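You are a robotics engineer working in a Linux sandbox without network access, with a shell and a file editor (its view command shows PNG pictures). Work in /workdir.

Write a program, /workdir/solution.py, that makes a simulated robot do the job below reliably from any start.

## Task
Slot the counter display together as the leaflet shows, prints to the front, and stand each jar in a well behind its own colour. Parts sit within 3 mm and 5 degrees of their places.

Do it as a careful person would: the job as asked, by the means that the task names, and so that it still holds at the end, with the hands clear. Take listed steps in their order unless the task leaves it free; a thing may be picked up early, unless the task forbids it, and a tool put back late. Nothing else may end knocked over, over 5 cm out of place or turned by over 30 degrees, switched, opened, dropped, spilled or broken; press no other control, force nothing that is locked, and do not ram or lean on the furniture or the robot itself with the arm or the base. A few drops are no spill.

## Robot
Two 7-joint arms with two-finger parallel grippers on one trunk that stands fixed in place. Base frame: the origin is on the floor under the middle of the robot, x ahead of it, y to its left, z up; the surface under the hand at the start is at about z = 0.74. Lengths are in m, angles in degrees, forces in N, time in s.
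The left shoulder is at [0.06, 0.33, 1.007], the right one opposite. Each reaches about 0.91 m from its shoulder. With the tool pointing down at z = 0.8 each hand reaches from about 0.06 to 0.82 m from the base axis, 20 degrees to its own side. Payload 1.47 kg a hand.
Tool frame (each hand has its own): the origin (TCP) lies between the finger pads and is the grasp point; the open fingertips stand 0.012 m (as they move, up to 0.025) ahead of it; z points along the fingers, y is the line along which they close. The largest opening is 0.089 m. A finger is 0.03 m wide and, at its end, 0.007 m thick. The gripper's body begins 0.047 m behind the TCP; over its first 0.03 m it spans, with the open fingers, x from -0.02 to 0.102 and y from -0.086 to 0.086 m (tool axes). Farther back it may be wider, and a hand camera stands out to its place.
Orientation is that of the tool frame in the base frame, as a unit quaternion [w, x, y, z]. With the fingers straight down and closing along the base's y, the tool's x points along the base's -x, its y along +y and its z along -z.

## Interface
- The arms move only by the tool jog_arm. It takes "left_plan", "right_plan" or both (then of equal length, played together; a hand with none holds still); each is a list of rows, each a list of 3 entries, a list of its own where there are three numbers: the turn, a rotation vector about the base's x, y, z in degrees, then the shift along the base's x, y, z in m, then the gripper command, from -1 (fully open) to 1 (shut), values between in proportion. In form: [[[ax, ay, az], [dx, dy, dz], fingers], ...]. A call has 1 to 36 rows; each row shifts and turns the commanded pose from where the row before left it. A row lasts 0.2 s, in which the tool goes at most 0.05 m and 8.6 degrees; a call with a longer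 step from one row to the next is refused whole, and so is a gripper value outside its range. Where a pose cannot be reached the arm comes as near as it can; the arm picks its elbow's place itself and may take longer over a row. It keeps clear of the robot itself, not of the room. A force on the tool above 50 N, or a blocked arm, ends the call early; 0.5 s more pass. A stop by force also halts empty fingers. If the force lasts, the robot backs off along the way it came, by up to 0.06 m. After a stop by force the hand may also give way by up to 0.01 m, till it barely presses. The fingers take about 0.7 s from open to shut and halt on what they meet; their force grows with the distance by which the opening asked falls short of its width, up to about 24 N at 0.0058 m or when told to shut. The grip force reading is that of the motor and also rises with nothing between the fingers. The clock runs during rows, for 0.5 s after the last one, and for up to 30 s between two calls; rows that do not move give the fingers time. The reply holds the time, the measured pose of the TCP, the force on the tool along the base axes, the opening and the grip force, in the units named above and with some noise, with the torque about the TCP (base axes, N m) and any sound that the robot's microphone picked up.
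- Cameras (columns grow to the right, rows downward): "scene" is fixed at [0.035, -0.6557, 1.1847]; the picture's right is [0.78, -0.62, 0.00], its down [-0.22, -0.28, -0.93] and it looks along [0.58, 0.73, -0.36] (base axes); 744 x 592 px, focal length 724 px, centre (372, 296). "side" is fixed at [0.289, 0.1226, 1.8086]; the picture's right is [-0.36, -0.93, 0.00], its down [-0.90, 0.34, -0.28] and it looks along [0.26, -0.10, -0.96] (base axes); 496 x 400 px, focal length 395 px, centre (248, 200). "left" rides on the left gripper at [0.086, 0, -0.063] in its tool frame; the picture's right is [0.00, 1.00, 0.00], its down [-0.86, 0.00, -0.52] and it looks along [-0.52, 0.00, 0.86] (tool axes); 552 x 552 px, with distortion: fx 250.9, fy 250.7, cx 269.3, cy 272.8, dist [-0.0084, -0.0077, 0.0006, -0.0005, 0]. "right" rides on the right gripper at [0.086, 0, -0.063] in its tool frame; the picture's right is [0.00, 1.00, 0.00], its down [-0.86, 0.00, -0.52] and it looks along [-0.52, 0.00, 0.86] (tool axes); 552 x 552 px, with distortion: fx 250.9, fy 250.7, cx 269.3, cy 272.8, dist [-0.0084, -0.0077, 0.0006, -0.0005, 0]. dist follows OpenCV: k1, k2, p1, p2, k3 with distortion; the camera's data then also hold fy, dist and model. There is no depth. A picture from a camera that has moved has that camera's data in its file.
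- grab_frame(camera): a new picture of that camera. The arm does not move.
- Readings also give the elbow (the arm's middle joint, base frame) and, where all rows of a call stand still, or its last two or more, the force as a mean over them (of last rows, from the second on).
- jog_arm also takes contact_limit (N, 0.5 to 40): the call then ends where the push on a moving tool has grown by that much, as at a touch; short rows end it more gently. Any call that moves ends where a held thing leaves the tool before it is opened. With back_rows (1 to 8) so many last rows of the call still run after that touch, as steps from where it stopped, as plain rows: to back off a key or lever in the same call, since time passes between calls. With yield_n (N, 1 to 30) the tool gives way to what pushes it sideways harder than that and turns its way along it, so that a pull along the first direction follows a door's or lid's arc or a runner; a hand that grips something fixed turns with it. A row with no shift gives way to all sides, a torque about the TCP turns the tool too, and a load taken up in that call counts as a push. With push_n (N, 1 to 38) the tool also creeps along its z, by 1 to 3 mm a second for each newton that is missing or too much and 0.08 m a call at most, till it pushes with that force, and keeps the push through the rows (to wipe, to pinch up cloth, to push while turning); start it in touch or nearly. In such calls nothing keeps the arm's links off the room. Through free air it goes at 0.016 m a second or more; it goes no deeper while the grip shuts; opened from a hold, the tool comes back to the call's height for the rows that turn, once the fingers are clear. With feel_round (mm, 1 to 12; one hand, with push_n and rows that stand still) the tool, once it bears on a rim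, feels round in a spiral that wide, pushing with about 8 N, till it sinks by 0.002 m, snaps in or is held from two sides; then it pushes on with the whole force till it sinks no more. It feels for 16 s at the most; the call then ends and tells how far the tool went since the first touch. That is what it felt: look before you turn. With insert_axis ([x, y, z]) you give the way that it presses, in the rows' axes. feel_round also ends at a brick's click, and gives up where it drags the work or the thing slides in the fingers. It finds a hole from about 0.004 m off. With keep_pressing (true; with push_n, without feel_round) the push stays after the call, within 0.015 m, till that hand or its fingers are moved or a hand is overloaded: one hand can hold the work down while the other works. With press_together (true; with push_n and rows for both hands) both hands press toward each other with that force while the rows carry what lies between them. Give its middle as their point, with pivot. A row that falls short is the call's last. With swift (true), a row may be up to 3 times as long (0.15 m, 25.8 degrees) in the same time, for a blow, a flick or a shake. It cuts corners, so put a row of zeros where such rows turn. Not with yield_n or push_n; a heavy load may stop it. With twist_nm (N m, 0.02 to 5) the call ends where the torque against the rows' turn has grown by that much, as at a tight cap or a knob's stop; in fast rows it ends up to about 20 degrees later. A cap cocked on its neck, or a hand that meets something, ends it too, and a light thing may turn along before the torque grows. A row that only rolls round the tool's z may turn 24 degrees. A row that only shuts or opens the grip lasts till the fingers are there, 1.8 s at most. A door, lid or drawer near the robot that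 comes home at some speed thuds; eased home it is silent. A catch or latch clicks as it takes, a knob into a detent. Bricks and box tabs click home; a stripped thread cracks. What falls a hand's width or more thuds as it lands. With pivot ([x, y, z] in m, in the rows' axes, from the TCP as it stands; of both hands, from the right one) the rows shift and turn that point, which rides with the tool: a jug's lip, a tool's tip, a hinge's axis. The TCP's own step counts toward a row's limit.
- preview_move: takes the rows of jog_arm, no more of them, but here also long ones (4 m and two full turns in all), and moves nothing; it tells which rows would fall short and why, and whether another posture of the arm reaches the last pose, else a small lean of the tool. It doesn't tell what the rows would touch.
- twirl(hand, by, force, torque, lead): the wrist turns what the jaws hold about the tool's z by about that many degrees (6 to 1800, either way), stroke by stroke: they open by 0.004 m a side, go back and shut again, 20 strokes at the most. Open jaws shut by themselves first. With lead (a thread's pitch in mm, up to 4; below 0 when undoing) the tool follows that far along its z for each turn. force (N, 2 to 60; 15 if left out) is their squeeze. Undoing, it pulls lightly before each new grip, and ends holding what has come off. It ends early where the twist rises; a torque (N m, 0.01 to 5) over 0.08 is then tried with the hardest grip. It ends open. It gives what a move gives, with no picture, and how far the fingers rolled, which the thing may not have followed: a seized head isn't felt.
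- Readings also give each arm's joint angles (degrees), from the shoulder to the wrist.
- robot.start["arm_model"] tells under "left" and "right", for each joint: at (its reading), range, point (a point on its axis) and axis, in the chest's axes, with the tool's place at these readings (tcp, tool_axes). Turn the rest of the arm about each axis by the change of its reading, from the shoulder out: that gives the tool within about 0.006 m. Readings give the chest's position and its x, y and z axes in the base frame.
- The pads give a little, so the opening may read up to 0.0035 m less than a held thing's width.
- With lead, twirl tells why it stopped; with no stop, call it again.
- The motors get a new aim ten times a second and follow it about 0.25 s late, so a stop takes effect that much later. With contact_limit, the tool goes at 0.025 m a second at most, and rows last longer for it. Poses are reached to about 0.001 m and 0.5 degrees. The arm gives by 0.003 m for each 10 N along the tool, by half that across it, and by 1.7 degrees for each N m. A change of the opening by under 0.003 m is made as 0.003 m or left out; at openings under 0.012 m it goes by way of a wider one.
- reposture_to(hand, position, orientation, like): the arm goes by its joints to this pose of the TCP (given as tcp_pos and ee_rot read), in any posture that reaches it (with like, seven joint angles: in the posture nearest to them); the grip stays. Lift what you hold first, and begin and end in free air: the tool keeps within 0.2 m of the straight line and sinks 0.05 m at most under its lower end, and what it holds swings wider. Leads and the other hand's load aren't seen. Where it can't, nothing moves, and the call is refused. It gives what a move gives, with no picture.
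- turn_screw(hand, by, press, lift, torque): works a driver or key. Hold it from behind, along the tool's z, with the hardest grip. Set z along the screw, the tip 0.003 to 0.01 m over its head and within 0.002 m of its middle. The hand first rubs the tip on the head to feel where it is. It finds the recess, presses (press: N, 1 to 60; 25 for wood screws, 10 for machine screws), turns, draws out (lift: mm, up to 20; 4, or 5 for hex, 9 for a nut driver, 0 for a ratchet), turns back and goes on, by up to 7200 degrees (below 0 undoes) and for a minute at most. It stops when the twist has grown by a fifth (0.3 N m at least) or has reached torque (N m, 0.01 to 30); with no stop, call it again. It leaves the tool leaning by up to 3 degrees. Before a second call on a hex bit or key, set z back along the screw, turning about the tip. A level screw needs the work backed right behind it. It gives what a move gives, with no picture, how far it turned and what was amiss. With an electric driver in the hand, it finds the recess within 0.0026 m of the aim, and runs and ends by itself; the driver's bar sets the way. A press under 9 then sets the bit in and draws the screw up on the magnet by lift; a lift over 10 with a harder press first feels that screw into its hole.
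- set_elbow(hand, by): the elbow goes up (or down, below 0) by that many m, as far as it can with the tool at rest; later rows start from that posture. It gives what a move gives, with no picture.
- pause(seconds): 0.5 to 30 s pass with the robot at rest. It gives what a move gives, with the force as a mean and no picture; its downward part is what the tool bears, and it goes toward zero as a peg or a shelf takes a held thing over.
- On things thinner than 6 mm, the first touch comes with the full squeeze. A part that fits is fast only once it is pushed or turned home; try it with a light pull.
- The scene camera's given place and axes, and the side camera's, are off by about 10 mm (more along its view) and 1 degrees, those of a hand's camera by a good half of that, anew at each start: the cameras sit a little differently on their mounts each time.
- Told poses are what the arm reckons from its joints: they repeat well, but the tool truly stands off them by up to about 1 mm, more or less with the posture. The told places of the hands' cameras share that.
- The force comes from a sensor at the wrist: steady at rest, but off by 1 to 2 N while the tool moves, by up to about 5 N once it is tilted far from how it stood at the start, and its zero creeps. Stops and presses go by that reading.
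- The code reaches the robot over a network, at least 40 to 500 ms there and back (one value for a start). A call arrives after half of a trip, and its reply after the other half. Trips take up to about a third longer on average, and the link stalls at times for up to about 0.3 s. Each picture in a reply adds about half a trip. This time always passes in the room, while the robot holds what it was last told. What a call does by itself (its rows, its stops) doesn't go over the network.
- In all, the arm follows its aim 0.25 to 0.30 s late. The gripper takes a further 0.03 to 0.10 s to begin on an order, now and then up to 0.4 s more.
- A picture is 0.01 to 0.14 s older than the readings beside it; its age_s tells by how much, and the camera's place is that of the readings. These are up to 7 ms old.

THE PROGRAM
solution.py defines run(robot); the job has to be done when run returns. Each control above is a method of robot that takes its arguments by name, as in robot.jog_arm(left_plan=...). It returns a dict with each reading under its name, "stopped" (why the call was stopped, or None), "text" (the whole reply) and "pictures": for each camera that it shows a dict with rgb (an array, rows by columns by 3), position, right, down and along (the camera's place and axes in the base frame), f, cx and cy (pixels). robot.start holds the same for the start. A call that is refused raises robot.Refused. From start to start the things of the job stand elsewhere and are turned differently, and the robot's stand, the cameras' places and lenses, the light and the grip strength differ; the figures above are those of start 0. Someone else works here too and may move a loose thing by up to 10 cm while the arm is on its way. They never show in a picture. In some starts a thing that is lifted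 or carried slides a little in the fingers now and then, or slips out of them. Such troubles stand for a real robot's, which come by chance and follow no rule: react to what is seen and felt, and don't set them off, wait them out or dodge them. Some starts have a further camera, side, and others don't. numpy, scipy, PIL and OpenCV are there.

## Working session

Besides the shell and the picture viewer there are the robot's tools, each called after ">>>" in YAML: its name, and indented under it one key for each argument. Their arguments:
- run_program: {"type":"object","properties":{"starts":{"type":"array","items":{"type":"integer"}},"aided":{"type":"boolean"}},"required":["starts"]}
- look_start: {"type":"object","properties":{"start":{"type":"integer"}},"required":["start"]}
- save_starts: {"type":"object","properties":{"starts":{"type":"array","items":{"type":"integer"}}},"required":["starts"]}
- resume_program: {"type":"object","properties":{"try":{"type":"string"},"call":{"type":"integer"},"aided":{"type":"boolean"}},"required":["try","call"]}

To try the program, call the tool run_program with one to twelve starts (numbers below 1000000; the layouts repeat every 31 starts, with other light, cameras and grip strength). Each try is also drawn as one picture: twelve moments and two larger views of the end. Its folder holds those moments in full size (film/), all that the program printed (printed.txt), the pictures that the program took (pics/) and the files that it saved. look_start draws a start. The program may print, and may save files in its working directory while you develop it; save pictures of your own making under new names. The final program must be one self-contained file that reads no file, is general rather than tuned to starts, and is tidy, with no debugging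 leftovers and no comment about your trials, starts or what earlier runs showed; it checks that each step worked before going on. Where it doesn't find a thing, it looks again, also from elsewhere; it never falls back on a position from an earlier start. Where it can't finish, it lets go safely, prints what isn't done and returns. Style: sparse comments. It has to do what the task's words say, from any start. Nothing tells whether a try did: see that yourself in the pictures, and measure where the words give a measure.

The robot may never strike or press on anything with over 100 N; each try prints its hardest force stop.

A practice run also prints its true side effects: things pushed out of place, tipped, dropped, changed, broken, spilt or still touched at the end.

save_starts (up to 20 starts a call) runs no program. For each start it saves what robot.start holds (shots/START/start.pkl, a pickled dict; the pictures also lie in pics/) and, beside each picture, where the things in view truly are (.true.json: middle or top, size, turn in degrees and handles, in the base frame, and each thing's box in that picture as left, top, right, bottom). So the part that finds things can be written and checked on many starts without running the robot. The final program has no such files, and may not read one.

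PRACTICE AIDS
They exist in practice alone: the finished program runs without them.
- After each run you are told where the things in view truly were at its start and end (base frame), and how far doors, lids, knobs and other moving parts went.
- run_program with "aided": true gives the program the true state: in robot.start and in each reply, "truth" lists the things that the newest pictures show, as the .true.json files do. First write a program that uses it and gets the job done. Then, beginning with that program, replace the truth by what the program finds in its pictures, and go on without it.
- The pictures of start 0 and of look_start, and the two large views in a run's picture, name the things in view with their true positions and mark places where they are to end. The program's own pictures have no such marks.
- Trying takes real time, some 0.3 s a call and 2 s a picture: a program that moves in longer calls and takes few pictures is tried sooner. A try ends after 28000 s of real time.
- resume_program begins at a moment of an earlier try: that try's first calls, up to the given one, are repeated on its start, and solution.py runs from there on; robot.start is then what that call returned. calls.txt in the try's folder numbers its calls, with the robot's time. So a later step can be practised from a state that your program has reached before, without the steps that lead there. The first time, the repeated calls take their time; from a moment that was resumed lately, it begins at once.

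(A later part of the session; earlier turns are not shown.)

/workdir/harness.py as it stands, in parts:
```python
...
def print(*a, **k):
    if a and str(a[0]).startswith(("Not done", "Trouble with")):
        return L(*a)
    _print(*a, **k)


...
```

>>> run_program:
  starts: [218,219,220,221,222,223]

```text
start 218: the program ran to its end; ended at 1094 s after 621 calls; force stops 0; side effects: none; picture: runs/045_start218/film.png
truly, at the start (base frame, m): stepped side board middle [0.623, -0.107, 0.816], turned -90.0 degrees; stepped side board middle [0.623, -0.155, 0.816], turned -90.0 degrees; jar deck middle [0.467, 0.35, 0.756], turned -90.0 degrees; jar deck middle [0.467, 0.065, 0.756], turned -90.0 degrees; low front board middle [0.535, 0.35, 0.771], turned -90.0 degrees; riser board middle [0.646, 0.35, 0.793], turned -90.0 degrees; tall back board middle [0.702, 0.35, 0.831], turned -90.0 degrees; header sign middle [0.59, 0.35, 0.794], turned -90.0 degrees; pine bath salts jar middle [0.68, -0.22, 0.777], turned -104.0 degrees; lemon bath salts jar middle [0.54, -0.3, 0.777], turned -77.0 degrees; rose bath salts jar middle [0.458, -0.166, 0.777], turned -102.0 degrees; lake bath salts jar middle [0.682, -0.315, 0.777], turned 73.0 degrees; pine bath salts jar middle [0.54, -0.22, 0.777], turned -96.0 degrees; lemon bath salts jar middle [0.61, -0.3, 0.777], turned -69.0 degrees; rose bath salts jar middle [0.61, -0.22, 0.777], turned -92.0 degrees; lake bath salts jar middle [0.47, -0.26, 0.777], turned -115.0 degrees
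truly, at the end (base frame, m): stepped side board middle [0.62, 0.175, 0.822], turned -90.0 degrees; stepped side board middle [0.621, -0.045, 0.822], turned -90.0 degrees; jar deck middle [0.656, 0.066, 0.851], turned -90.0 degrees; jar deck middle [0.582, 0.065, 0.806], turned -90.0 degrees; low front board middle [0.549, 0.066, 0.791], turned -90.0 degrees; riser board middle [0.622, 0.066, 0.813], turned -90.0 degrees; tall back board middle [0.688, 0.065, 0.851], turned -90.0 degrees; header sign middle [0.688, 0.065, 0.951], turned -90.0 degrees; pine bath salts jar middle [0.583, 0.143, 0.831], turned -66.0 degrees; lemon bath salts jar middle [0.582, 0.091, 0.831], turned -63.0 degrees; rose bath salts jar middle [0.656, 0.04, 0.876], turned -93.0 degrees; lake bath salts jar middle [0.655, -0.012, 0.876], turned 126.0 degrees; pine bath salts jar middle [0.655, 0.144, 0.876], turned -36.0 degrees; lemon bath salts jar middle [0.656, 0.092, 0.876], turned -17.0 degrees; rose bath salts jar middle [0.582, 0.04, 0.831], turned -78.0 degrees; lake bath salts jar middle [0.582, -0.013, 0.831], turned -99.0 degrees

start 219: the program ran to its end; ended at 1227 s after 617 calls; force stops 0; side effects: none; picture: runs/045_start219/film.png
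truly, at the start (base frame, m): stepped side board middle [0.623, -0.007, 0.816], turned -90.0 degrees; stepped side board middle [0.623, -0.055, 0.816], turned -90.0 degrees; jar deck middle [0.467, 0.45, 0.756], turned -90.0 degrees; jar deck middle [0.467, 0.165, 0.756], turned -90.0 degrees; low front board middle [0.535, 0.45, 0.771], turned -90.0 degrees; riser board middle [0.646, 0.45, 0.793], turned -90.0 degrees; tall back board middle [0.702, 0.45, 0.831], turned -90.0 degrees; header sign middle [0.59, 0.45, 0.794], turned -90.0 degrees; pine bath salts jar middle [0.68, -0.12, 0.777], turned -104.0 degrees; lemon bath salts jar middle [0.54, -0.2, 0.777], turned -77.0 degrees; rose bath salts jar middle [0.47, -0.04, 0.777], turned -100.0 degrees; lake bath salts jar middle [0.68, -0.2, 0.777], turned -73.0 degrees; pine bath salts jar middle [0.54, -0.12, 0.777], turned -96.0 degrees; lemon bath salts jar middle [0.61, -0.2, 0.777], turned -69.0 degrees; rose bath salts jar middle [0.61, -0.12, 0.777], turned -92.0 degrees; lake bath salts jar middle [0.47, -0.16, 0.777], turned -115.0 degrees
truly, at the end (base frame, m): stepped side board middle [0.619, 0.275, 0.822], turned -90.0 degrees; stepped side board middle [0.621, 0.055, 0.822], turned -90.0 degrees; jar deck middle [0.654, 0.165, 0.851], turned -90.0 degrees; jar deck middle [0.582, 0.165, 0.806], turned -90.0 degrees; low front board middle [0.549, 0.165, 0.791], turned -90.0 degrees; riser board middle [0.622, 0.165, 0.813], turned -90.0 degrees; tall back board middle [0.688, 0.165, 0.851], turned -90.0 degrees; header sign middle [0.688, 0.165, 0.951], turned -90.0 degrees; pine bath salts jar middle [0.581, 0.243, 0.831], turned -73.0 degrees; lemon bath salts jar middle [0.655,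 0.191, 0.876], turned -62.0 degrees; rose bath salts jar middle [0.582, 0.138, 0.831], turned -99.0 degrees; lake bath salts jar middle [0.655, 0.087, 0.876], turned -36.0 degrees; pine bath salts jar middle [0.654, 0.243, 0.876], turned -88.0 degrees; lemon bath salts jar middle [0.581, 0.192, 0.831], turned -17.0 degrees; rose bath salts jar middle [0.655, 0.139, 0.876], turned -76.0 degrees; lake bath salts jar middle [0.583, 0.086, 0.831], turned -116.0 degrees

start 220: the program ran to its end; ended at 988 s after 601 calls; force stops 0; side effects: none; picture: runs/045_start220/film.png
truly, at the start (base frame, m): stepped side board middle [0.673, -0.107, 0.816], turned -90.0 degrees; stepped side board middle [0.673, -0.155, 0.816], turned -90.0 degrees; jar deck middle [0.517, 0.35, 0.756], turned -90.0 degrees; jar deck middle [0.517, 0.065, 0.756], turned -90.0 degrees; low front board middle [0.585, 0.35, 0.771], turned -90.0 degrees; riser board middle [0.696, 0.35, 0.793], turned -90.0 degrees; tall back board middle [0.752, 0.35, 0.831], turned -90.0 degrees; header sign middle [0.64, 0.35, 0.794], turned -90.0 degrees; pine bath salts jar middle [0.73, -0.22, 0.777], turned -104.0 degrees; lemon bath salts jar middle [0.59, -0.3, 0.777], turned -77.0 degrees; rose bath salts jar middle [0.507, -0.132, 0.777], turned 91.0 degrees; lake bath salts jar middle [0.73, -0.3, 0.777], turned -73.0 degrees; pine bath salts jar middle [0.59, -0.22, 0.777], turned -96.0 degrees; lemon bath salts jar middle [0.647, -0.306, 0.777], turned -19.0 degrees; rose bath salts jar middle [0.66, -0.22, 0.777], turned -92.0 degrees; lake bath salts jar middle [0.49, -0.26, 0.777], turned -145.0 degrees
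truly, at the end (base frame, m): stepped side board middle [0.671, 0.175, 0.822], turned -90.0 degrees; stepped side board middle [0.671, -0.045, 0.822], turned -90.0 degrees; jar deck middle [0.706, 0.065, 0.851], turned -90.0 degrees; jar deck middle [0.632, 0.065, 0.806], turned -90.0 degrees; low front board middle [0.6, 0.065, 0.791], turned -90.0 degrees; riser board middle [0.673, 0.066, 0.813], turned -90.0 degrees; tall back board middle [0.738, 0.065, 0.851], turned -90.0 degrees; header sign middle [0.738, 0.065, 0.951], turned -90.0 degrees; pine bath salts jar middle [0.705, 0.142, 0.876], turned -51.0 degrees; lemon bath salts jar middle [0.705, 0.091, 0.876], turned -15.0 degrees; rose bath salts jar middle [0.706, 0.039, 0.876], turned 97.0 degrees; lake bath salts jar middle [0.706, -0.014, 0.876], turned -37.0 degrees; pine bath salts jar middle [0.633, 0.143, 0.831], turned -33.0 degrees; lemon bath salts jar middle [0.632, 0.092, 0.831], turned 50.0 degrees; rose bath salts jar middle [0.632, 0.039, 0.831], turned -79.0 degrees; lake bath salts jar middle [0.633, -0.013, 0.831], turned -132.0 degrees

start 221: the program ran to its end; ended at 1168 s after 606 calls; force stops 0; side effects: none; picture: runs/045_start221/film.png
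truly, at the start (base frame, m): stepped side board middle [0.673, -0.207, 0.816], turned -90.0 degrees; stepped side board middle [0.673, -0.255, 0.816], turned -90.0 degrees; jar deck middle [0.517, 0.25, 0.756], turned -90.0 degrees; jar deck middle [0.517, -0.035, 0.756], turned -90.0 degrees; low front board middle [0.585, 0.25, 0.771], turned -90.0 degrees; riser board middle [0.696, 0.25, 0.793], turned -90.0 degrees; tall back board middle [0.752, 0.25, 0.831], turned -90.0 degrees; header sign middle [0.64, 0.25, 0.794], turned -90.0 degrees; pine bath salts jar middle [0.73, -0.32, 0.777], turned -104.0 degrees; lemon bath salts jar middle [0.59, -0.4, 0.777], turned -77.0 degrees; rose bath salts jar middle [0.52, -0.24, 0.777], turned -100.0 degrees; lake bath salts jar middle [0.73, -0.4, 0.777], turned -73.0 degrees; pine bath salts jar middle [0.59, -0.32, 0.777], turned -96.0 degrees; lemon bath salts jar middle [0.66, -0.4, 0.777], turned -69.0 degrees; rose bath salts jar middle [0.66, -0.32, 0.777], turned -92.0 degrees; lake bath salts jar middle [0.52, -0.36, 0.777], turned -115.0 degrees
truly, at the end (base frame, m): stepped side board middle [0.671, 0.075, 0.822], turned -90.0 degrees; stepped side board middle [0.67, -0.145, 0.822], turned -90.0 degrees; jar deck middle [0.707, -0.035, 0.851], turned -90.0 degrees; jar deck middle [0.632, -0.034, 0.806], turned -90.0 degrees; low front board middle [0.6, -0.035, 0.791], turned -90.0 degrees; riser board middle [0.672, -0.034, 0.813], turned -90.0 degrees; tall back board middle [0.738, -0.035, 0.851], turned -90.0 degrees; header sign middle [0.739, -0.034, 0.951], turned -90.0 degrees; pine bath salts jar middle [0.708, 0.044, 0.876], turned -74.0 degrees; lemon bath salts jar middle [0.632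, -0.008, 0.831], turned -128.0 degrees; rose bath salts jar middle [0.633, -0.06, 0.831], turned -82.0 degrees; lake bath salts jar middle [0.706, -0.113, 0.876], turned -79.0 degrees; pine bath salts jar middle [0.633, 0.044, 0.831], turned -73.0 degrees; lemon bath salts jar middle [0.707, -0.008, 0.876], turned -109.0 degrees; rose bath salts jar middle [0.707, -0.061, 0.876], turned -38.0 degrees; lake bath salts jar middle [0.632, -0.112, 0.831], turned -140.0 degrees

start 222: the program ran to its end; ended at 1105 s after 610 calls; force stops 0; side effects: none; picture: runs/045_start222/film.png
truly, at the start (base frame, m): stepped side board middle [0.723, -0.107, 0.816], turned -90.0 degrees; stepped side board middle [0.723, -0.155, 0.816], turned -90.0 degrees; jar deck middle [0.541, 0.383, 0.756], turned 97.0 degrees; jar deck middle [0.567, 0.065, 0.756], turned -90.0 degrees; low front board middle [0.635, 0.35, 0.771], turned -90.0 degrees; riser board middle [0.746, 0.35, 0.793], turned -90.0 degrees; tall back board middle [0.802, 0.35, 0.831], turned -90.0 degrees; header sign middle [0.69, 0.35, 0.794], turned -90.0 degrees; pine bath salts jar middle [0.773, -0.227, 0.777], turned -149.0 degrees; lemon bath salts jar middle [0.64, -0.3, 0.777], turned -77.0 degrees; rose bath salts jar middle [0.57, -0.14, 0.777], turned -100.0 degrees; lake bath salts jar middle [0.772, -0.305, 0.777], turned 175.0 degrees; pine bath salts jar middle [0.64, -0.22, 0.777], turned -96.0 degrees; lemon bath salts jar middle [0.71, -0.3, 0.777], turned -69.0 degrees; rose bath salts jar middle [0.71, -0.22, 0.777], turned -92.0 degrees; lake bath salts jar middle [0.57, -0.26, 0.777], turned -115.0 degrees
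truly, at the end (base frame, m): stepped side board middle [0.721, 0.175, 0.822], turned -90.0 degrees; stepped side board middle [0.721, -0.045, 0.822], turned -90.0 degrees; jar deck middle [0.756, 0.065, 0.851], turned -90.0 degrees; jar deck middle [0.683, 0.065, 0.806], turned -90.0 degrees; low front board middle [0.649, 0.065, 0.791], turned -90.0 degrees; riser board middle [0.723, 0.065, 0.813], turned -90.0 degrees; tall back board middle [0.789, 0.065, 0.851], turned -90.0 degrees; header sign middle [0.789, 0.065, 0.951], turned -90.0 degrees; pine bath salts jar middle [0.682, 0.143, 0.831], turned -96.0 degrees; lemon bath salts jar middle [0.756, 0.09, 0.876], turned -1.0 degrees; rose bath salts jar middle [0.755, 0.039, 0.876], turned -100.0 degrees; lake bath salts jar middle [0.682, -0.012, 0.831], turned -162.0 degrees; pine bath salts jar middle [0.756, 0.142, 0.876], turned -21.0 degrees; lemon bath salts jar middle [0.684, 0.091, 0.831], turned -24.0 degrees; rose bath salts jar middle [0.683, 0.039, 0.831], turned -71.0 degrees; lake bath salts jar middle [0.756, -0.013, 0.876], turned -49.0 degrees

start 223: the program ran to its end; ended at 1190 s after 611 calls; force stops 0; side effects: none; picture: runs/045_start223/film.png
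truly, at the start (base frame, m): stepped side board middle [0.673, -0.107, 0.816], turned -90.0 degrees; stepped side board middle [0.673, -0.155, 0.816], turned -90.0 degrees; jar deck middle [0.517, 0.35, 0.756], turned -90.0 degrees; jar deck middle [0.517, 0.065, 0.756], turned -90.0 degrees; low front board middle [0.585, 0.35, 0.771], turned -90.0 degrees; riser board middle [0.696, 0.35, 0.793], turned -90.0 degrees; tall back board middle [0.752, 0.35, 0.831], turned -90.0 degrees; header sign middle [0.64, 0.35, 0.794], turned -90.0 degrees; pine bath salts jar middle [0.726, -0.201, 0.777], turned -105.0 degrees; lemon bath salts jar middle [0.59, -0.3, 0.777], turned -77.0 degrees; rose bath salts jar middle [0.52, -0.14, 0.777], turned -100.0 degrees; lake bath salts jar middle [0.73, -0.3, 0.777], turned -73.0 degrees; pine bath salts jar middle [0.59, -0.22, 0.777], turned -96.0 degrees; lemon bath salts jar middle [0.66, -0.3, 0.777], turned -69.0 degrees; rose bath salts jar middle [0.66, -0.22, 0.777], turned -92.0 degrees; lake bath salts jar middle [0.52, -0.26, 0.777], turned -115.0 degrees
truly, at the end (base frame, m): stepped side board middle [0.669, 0.175, 0.822], turned -90.0 degrees; stepped side board middle [0.67, -0.045, 0.822], turned -90.0 degrees; jar deck middle [0.704, 0.065, 0.851], turned -90.0 degrees; jar deck middle [0.631, 0.065, 0.806], turned -90.0 degrees; low front board middle [0.598, 0.065, 0.791], turned -90.0 degrees; riser board middle [0.671, 0.066, 0.813], turned -90.0 degrees; tall back board middle [0.737, 0.065, 0.851], turned -90.0 degrees; header sign middle [0.737, 0.065, 0.951], turned -90.0 degrees; pine bath salts jar middle [0.631, 0.143, 0.831], turned -82.0 degrees; lemon bath salts jar middle [0.703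, 0.091, 0.876], turned -10.0 degrees; rose bath salts jar middle [0.706, 0.039, 0.876], turned -84.0 degrees; lake bath salts jar middle [0.705, -0.013, 0.876], turned -52.0 degrees; pine bath salts jar middle [0.703, 0.142, 0.876], turned -21.0 degrees; lemon bath salts jar middle [0.632, 0.091, 0.831], turned -17.0 degrees; rose bath salts jar middle [0.632, 0.04, 0.831], turned -79.0 degrees; lake bath salts jar middle [0.632, -0.013, 0.831], turned -99.0 degrees
```

```bash
cd /workdir && md5sum solution.py old/final_v7.py && for d in runs/044_start21* runs/045_start2*; do echo "== $d"; cat $d/printed.txt | head -30; done
```

```text
f625e168d6bb4bef8fe170903c57a6d8  solution.py
f625e168d6bb4bef8fe170903c57a6d8  old/final_v7.py
== runs/044_start212
== runs/044_start213
== runs/044_start214
Trouble with the pine jar in the lower deck: it has slipped out.
== runs/044_start215
== runs/044_start216
Trouble with the right side board: it has slipped out.
Trouble with the lemon jar in the upper deck: it has slipped out.
Trouble with the rose jar in the lower deck: it has slipped out.
== runs/044_start217
Trouble with the rose jar in the lower deck: it could not be gripped.
== runs/045_start218
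== runs/045_start219
== runs/045_start220
== runs/045_start221
== runs/045_start222
== runs/045_start223
```

View /workdir/runs/045_start223/film.png

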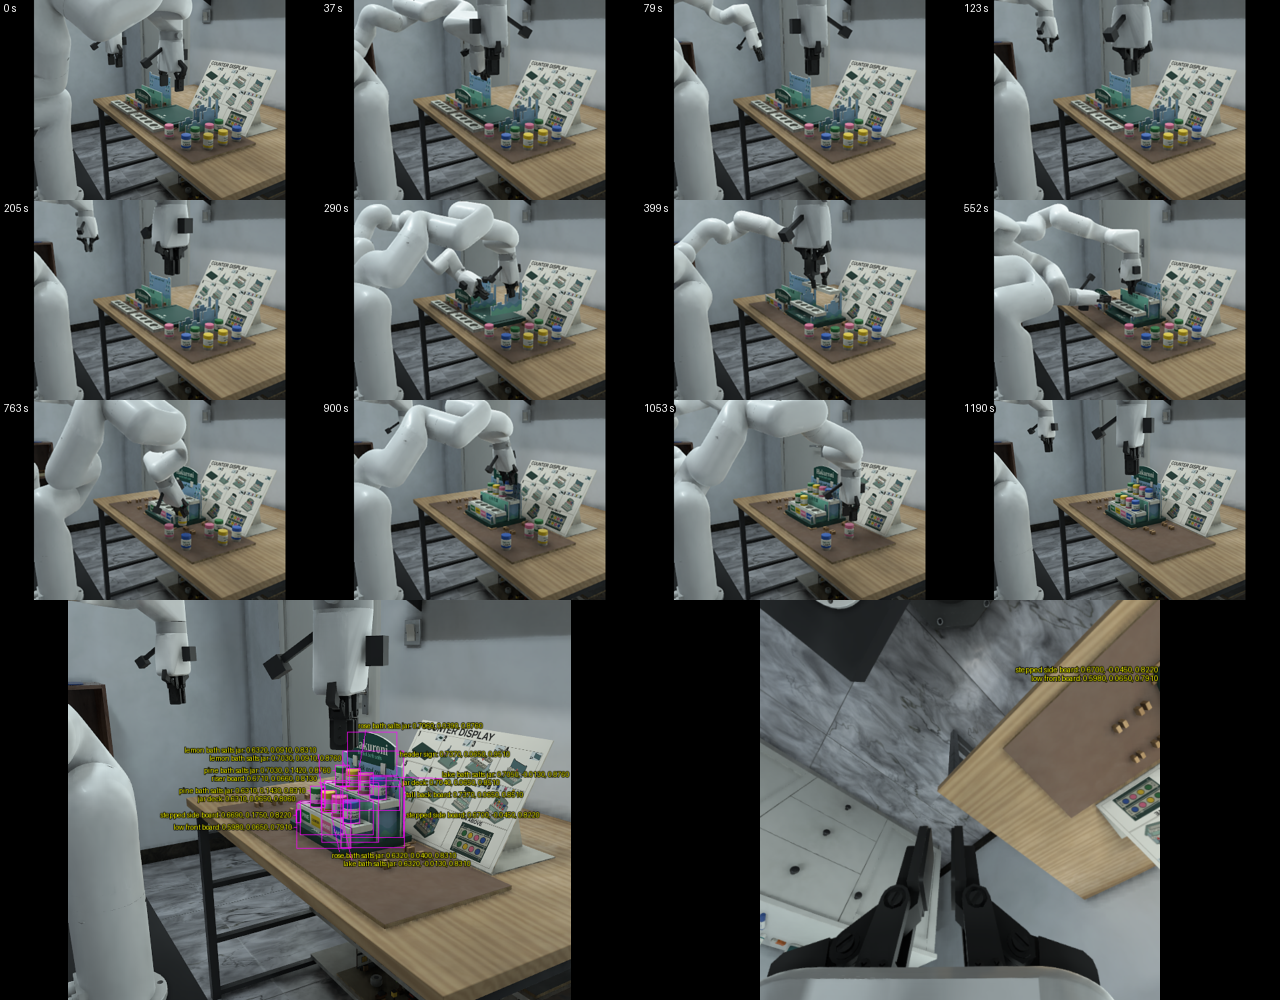

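```bash
cd /workdir; ls runs/045_start223 | head -20; cat lr.sh; python3 lint.py solution.py 2>&1 | tail -5
```

```text
calls.txt
film
film.png
pics
printed.txt
solution.py
#!/bin/bash
# lr.sh run from-call to-call [width]
f=$(ls -d /workdir/runs/$1/ | head -1)log.txt
awk -v a=$2 -v b=$3 '/^\[/{n=substr($1,2)+0} n>=a && n<=b' $f | grep -v "travel .* True" | grep -v "gauge grasp" | sed 's/  */ /g; s/\[ /[/g; s/ \]/]/g; s/-0\. /0 /g; s/0\. /0 /g; s/ cpu 0\.[0-9]$//; s/ [0-9]*s\]/]/; s/ sw [-0-9]* / /; s/ err .*//; s/ err$//; s/ at \[.*//' | sed -E ':a; s/(\] |; )[a-z]+ [0-9.]+\/[0-9]+ ; /\1/; ta' | cut -c1-${4:-200}
unused def run
```

```bash
cd /workdir && cat > /tmp/meas.py <<'E'
import numpy as np
# end truth copied from the run replies (mm): sides L,R; upper, lower deck; front; riser; back; header; jars
T={
218:(0,0,[(620,175),(621,-45),(656,66),(582,65),(549,66),(622,66),(688,65),(688,65)],[(583,143,0),(582,91,0),(656,40,1),(655,-12,1),(655,144,1),(656,92,1),(582,40,0),(582,-13,0)]),
219:(0,100,[(619,275),(621,55),(654,165),(582,165),(549,165),(622,165),(688,165),(688,165)],[(581,243,0),(655,191,1),(582,138,0),(655,87,1),(654,243,1),(581,192,0),(655,139,1),(583,86,0)]),
220:(50,0,[(671,175),(671,-45),(706,65),(632,65),(600,65),(673,66),(738,65),(738,65)],[(705,142,1),(705,91,1),(706,39,1),(706,-14,1),(633,143,0),(632,92,0),(632,39,0),(633,-13,0)]),
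221:(50,-100,[(671,75),(670,-145),(707,-35),(632,-34),(600,-35),(672,-34),(738,-35),(739,-34)],[(708,44,1),(632,-8,0),(633,-60,0),(706,-113,1),(633,44,0),(707,-8,1),(707,-61,1),(632,-112,0)]),
222:(100,0,[(721,175),(721,-45),(756,65),(683,65),(649,65),(723,65),(789,65),(789,65)],[(682,143,0),(756,90,1),(755,39,1),(682,-12,0),(756,142,1),(684,91,0),(683,39,0),(756,-13,1)]),
223:(50,0,[(669,175),(670,-45),(704,65),(631,65),(598,65),(671,66),(737,65),(737,65)],[(631,143,0),(703,91,1),(706,39,1),(705,-13,1),(703,142,1),(632,91,0),(632,40,0),(632,-13,0)]),
}
N=np.array([(620,175),(620,-45),(656,65),(582,65),(550,65),(622,65),(688,65),(688,65)],float)
for s,(dx,dy,B,J) in T.items():
    B=np.array(B,float); e=np.linalg.norm(B-N-(dx,dy),axis=1)
    rel=[];ab=[]
    for x,y,u in J:
        d=B[2] if u else B[3]; n=(N[2] if u else N[3])+(dx,dy)
        rel.append(min(np.hypot(x-d[0],y-d[1]-o) for o in(78,26,-26,-78)))
        ab.append(min(np.hypot(x-n[0],y-n[1]-o) for o in(78,26,-26,-78)))
    print(s,'boards max %.1f'%e.max(),'jars to own well %.1f'%max(rel),'jars to nominal %.1f'%max(ab))
E
python3 /tmp/meas.py
```

```text
218 boards max 1.4 jars to own well 1.0 jars to nominal 1.4
219 boards max 2.0 jars to own well 1.4 jars to nominal 2.0
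220 boards max 1.4 jars to own well 1.4 jars to nominal 1.4
221 boards max 1.4 jars to own well 1.4 jars to nominal 2.2
222 boards max 1.0 jars to own well 1.4 jars to nominal 2.0
223 boards max 2.0 jars to own well 2.0 jars to nominal 3.2
```

```bash
cd /workdir && cmp solution.py runs/045_start223/solution.py && echo same-as-tried; grep -nE "open\(|pickle|json|truth|imwrite|imread|np\.load|np\.save|os\.|sys\." solution.py | head; echo ---; grep -nE "^import|^from" solution.py; echo ---; grep -n "print(" solution.py; echo ---; grep -niE "#.*(start [0-9]|trial|run [0-9]|debug|todo)" solution.py
```

```text
same-as-tried
947:    def open(self, width, wait=True):
956:        self.open(0)
1472:            hand.open(13, wait=False)
1640:            hand.open(13, wait=False)
1783:            hand.open(0)
1799:        hand.open(leg.take.opening)
1812:            hand.open(leg.take.opening)
1829:        hand.open(taker.take.opening)
1834:            giver.hand.open(openings(giver.grip.width)[1])
1837:            hand.open(taker.take.opening)
---
2:import contextlib
3:import functools
4:import itertools
5:from collections import Counter, defaultdict, namedtuple
7:import cv2
8:import numpy as np
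9:from scipy import ndimage
10:from scipy.spatial.transform import Rotation
---
2113:                    print(f"Trouble with the {step.name}: {trouble}.")
2134:        print(f"Stopped: {error}.")
2137:        print(f"Not done: the {name}.")
---
```

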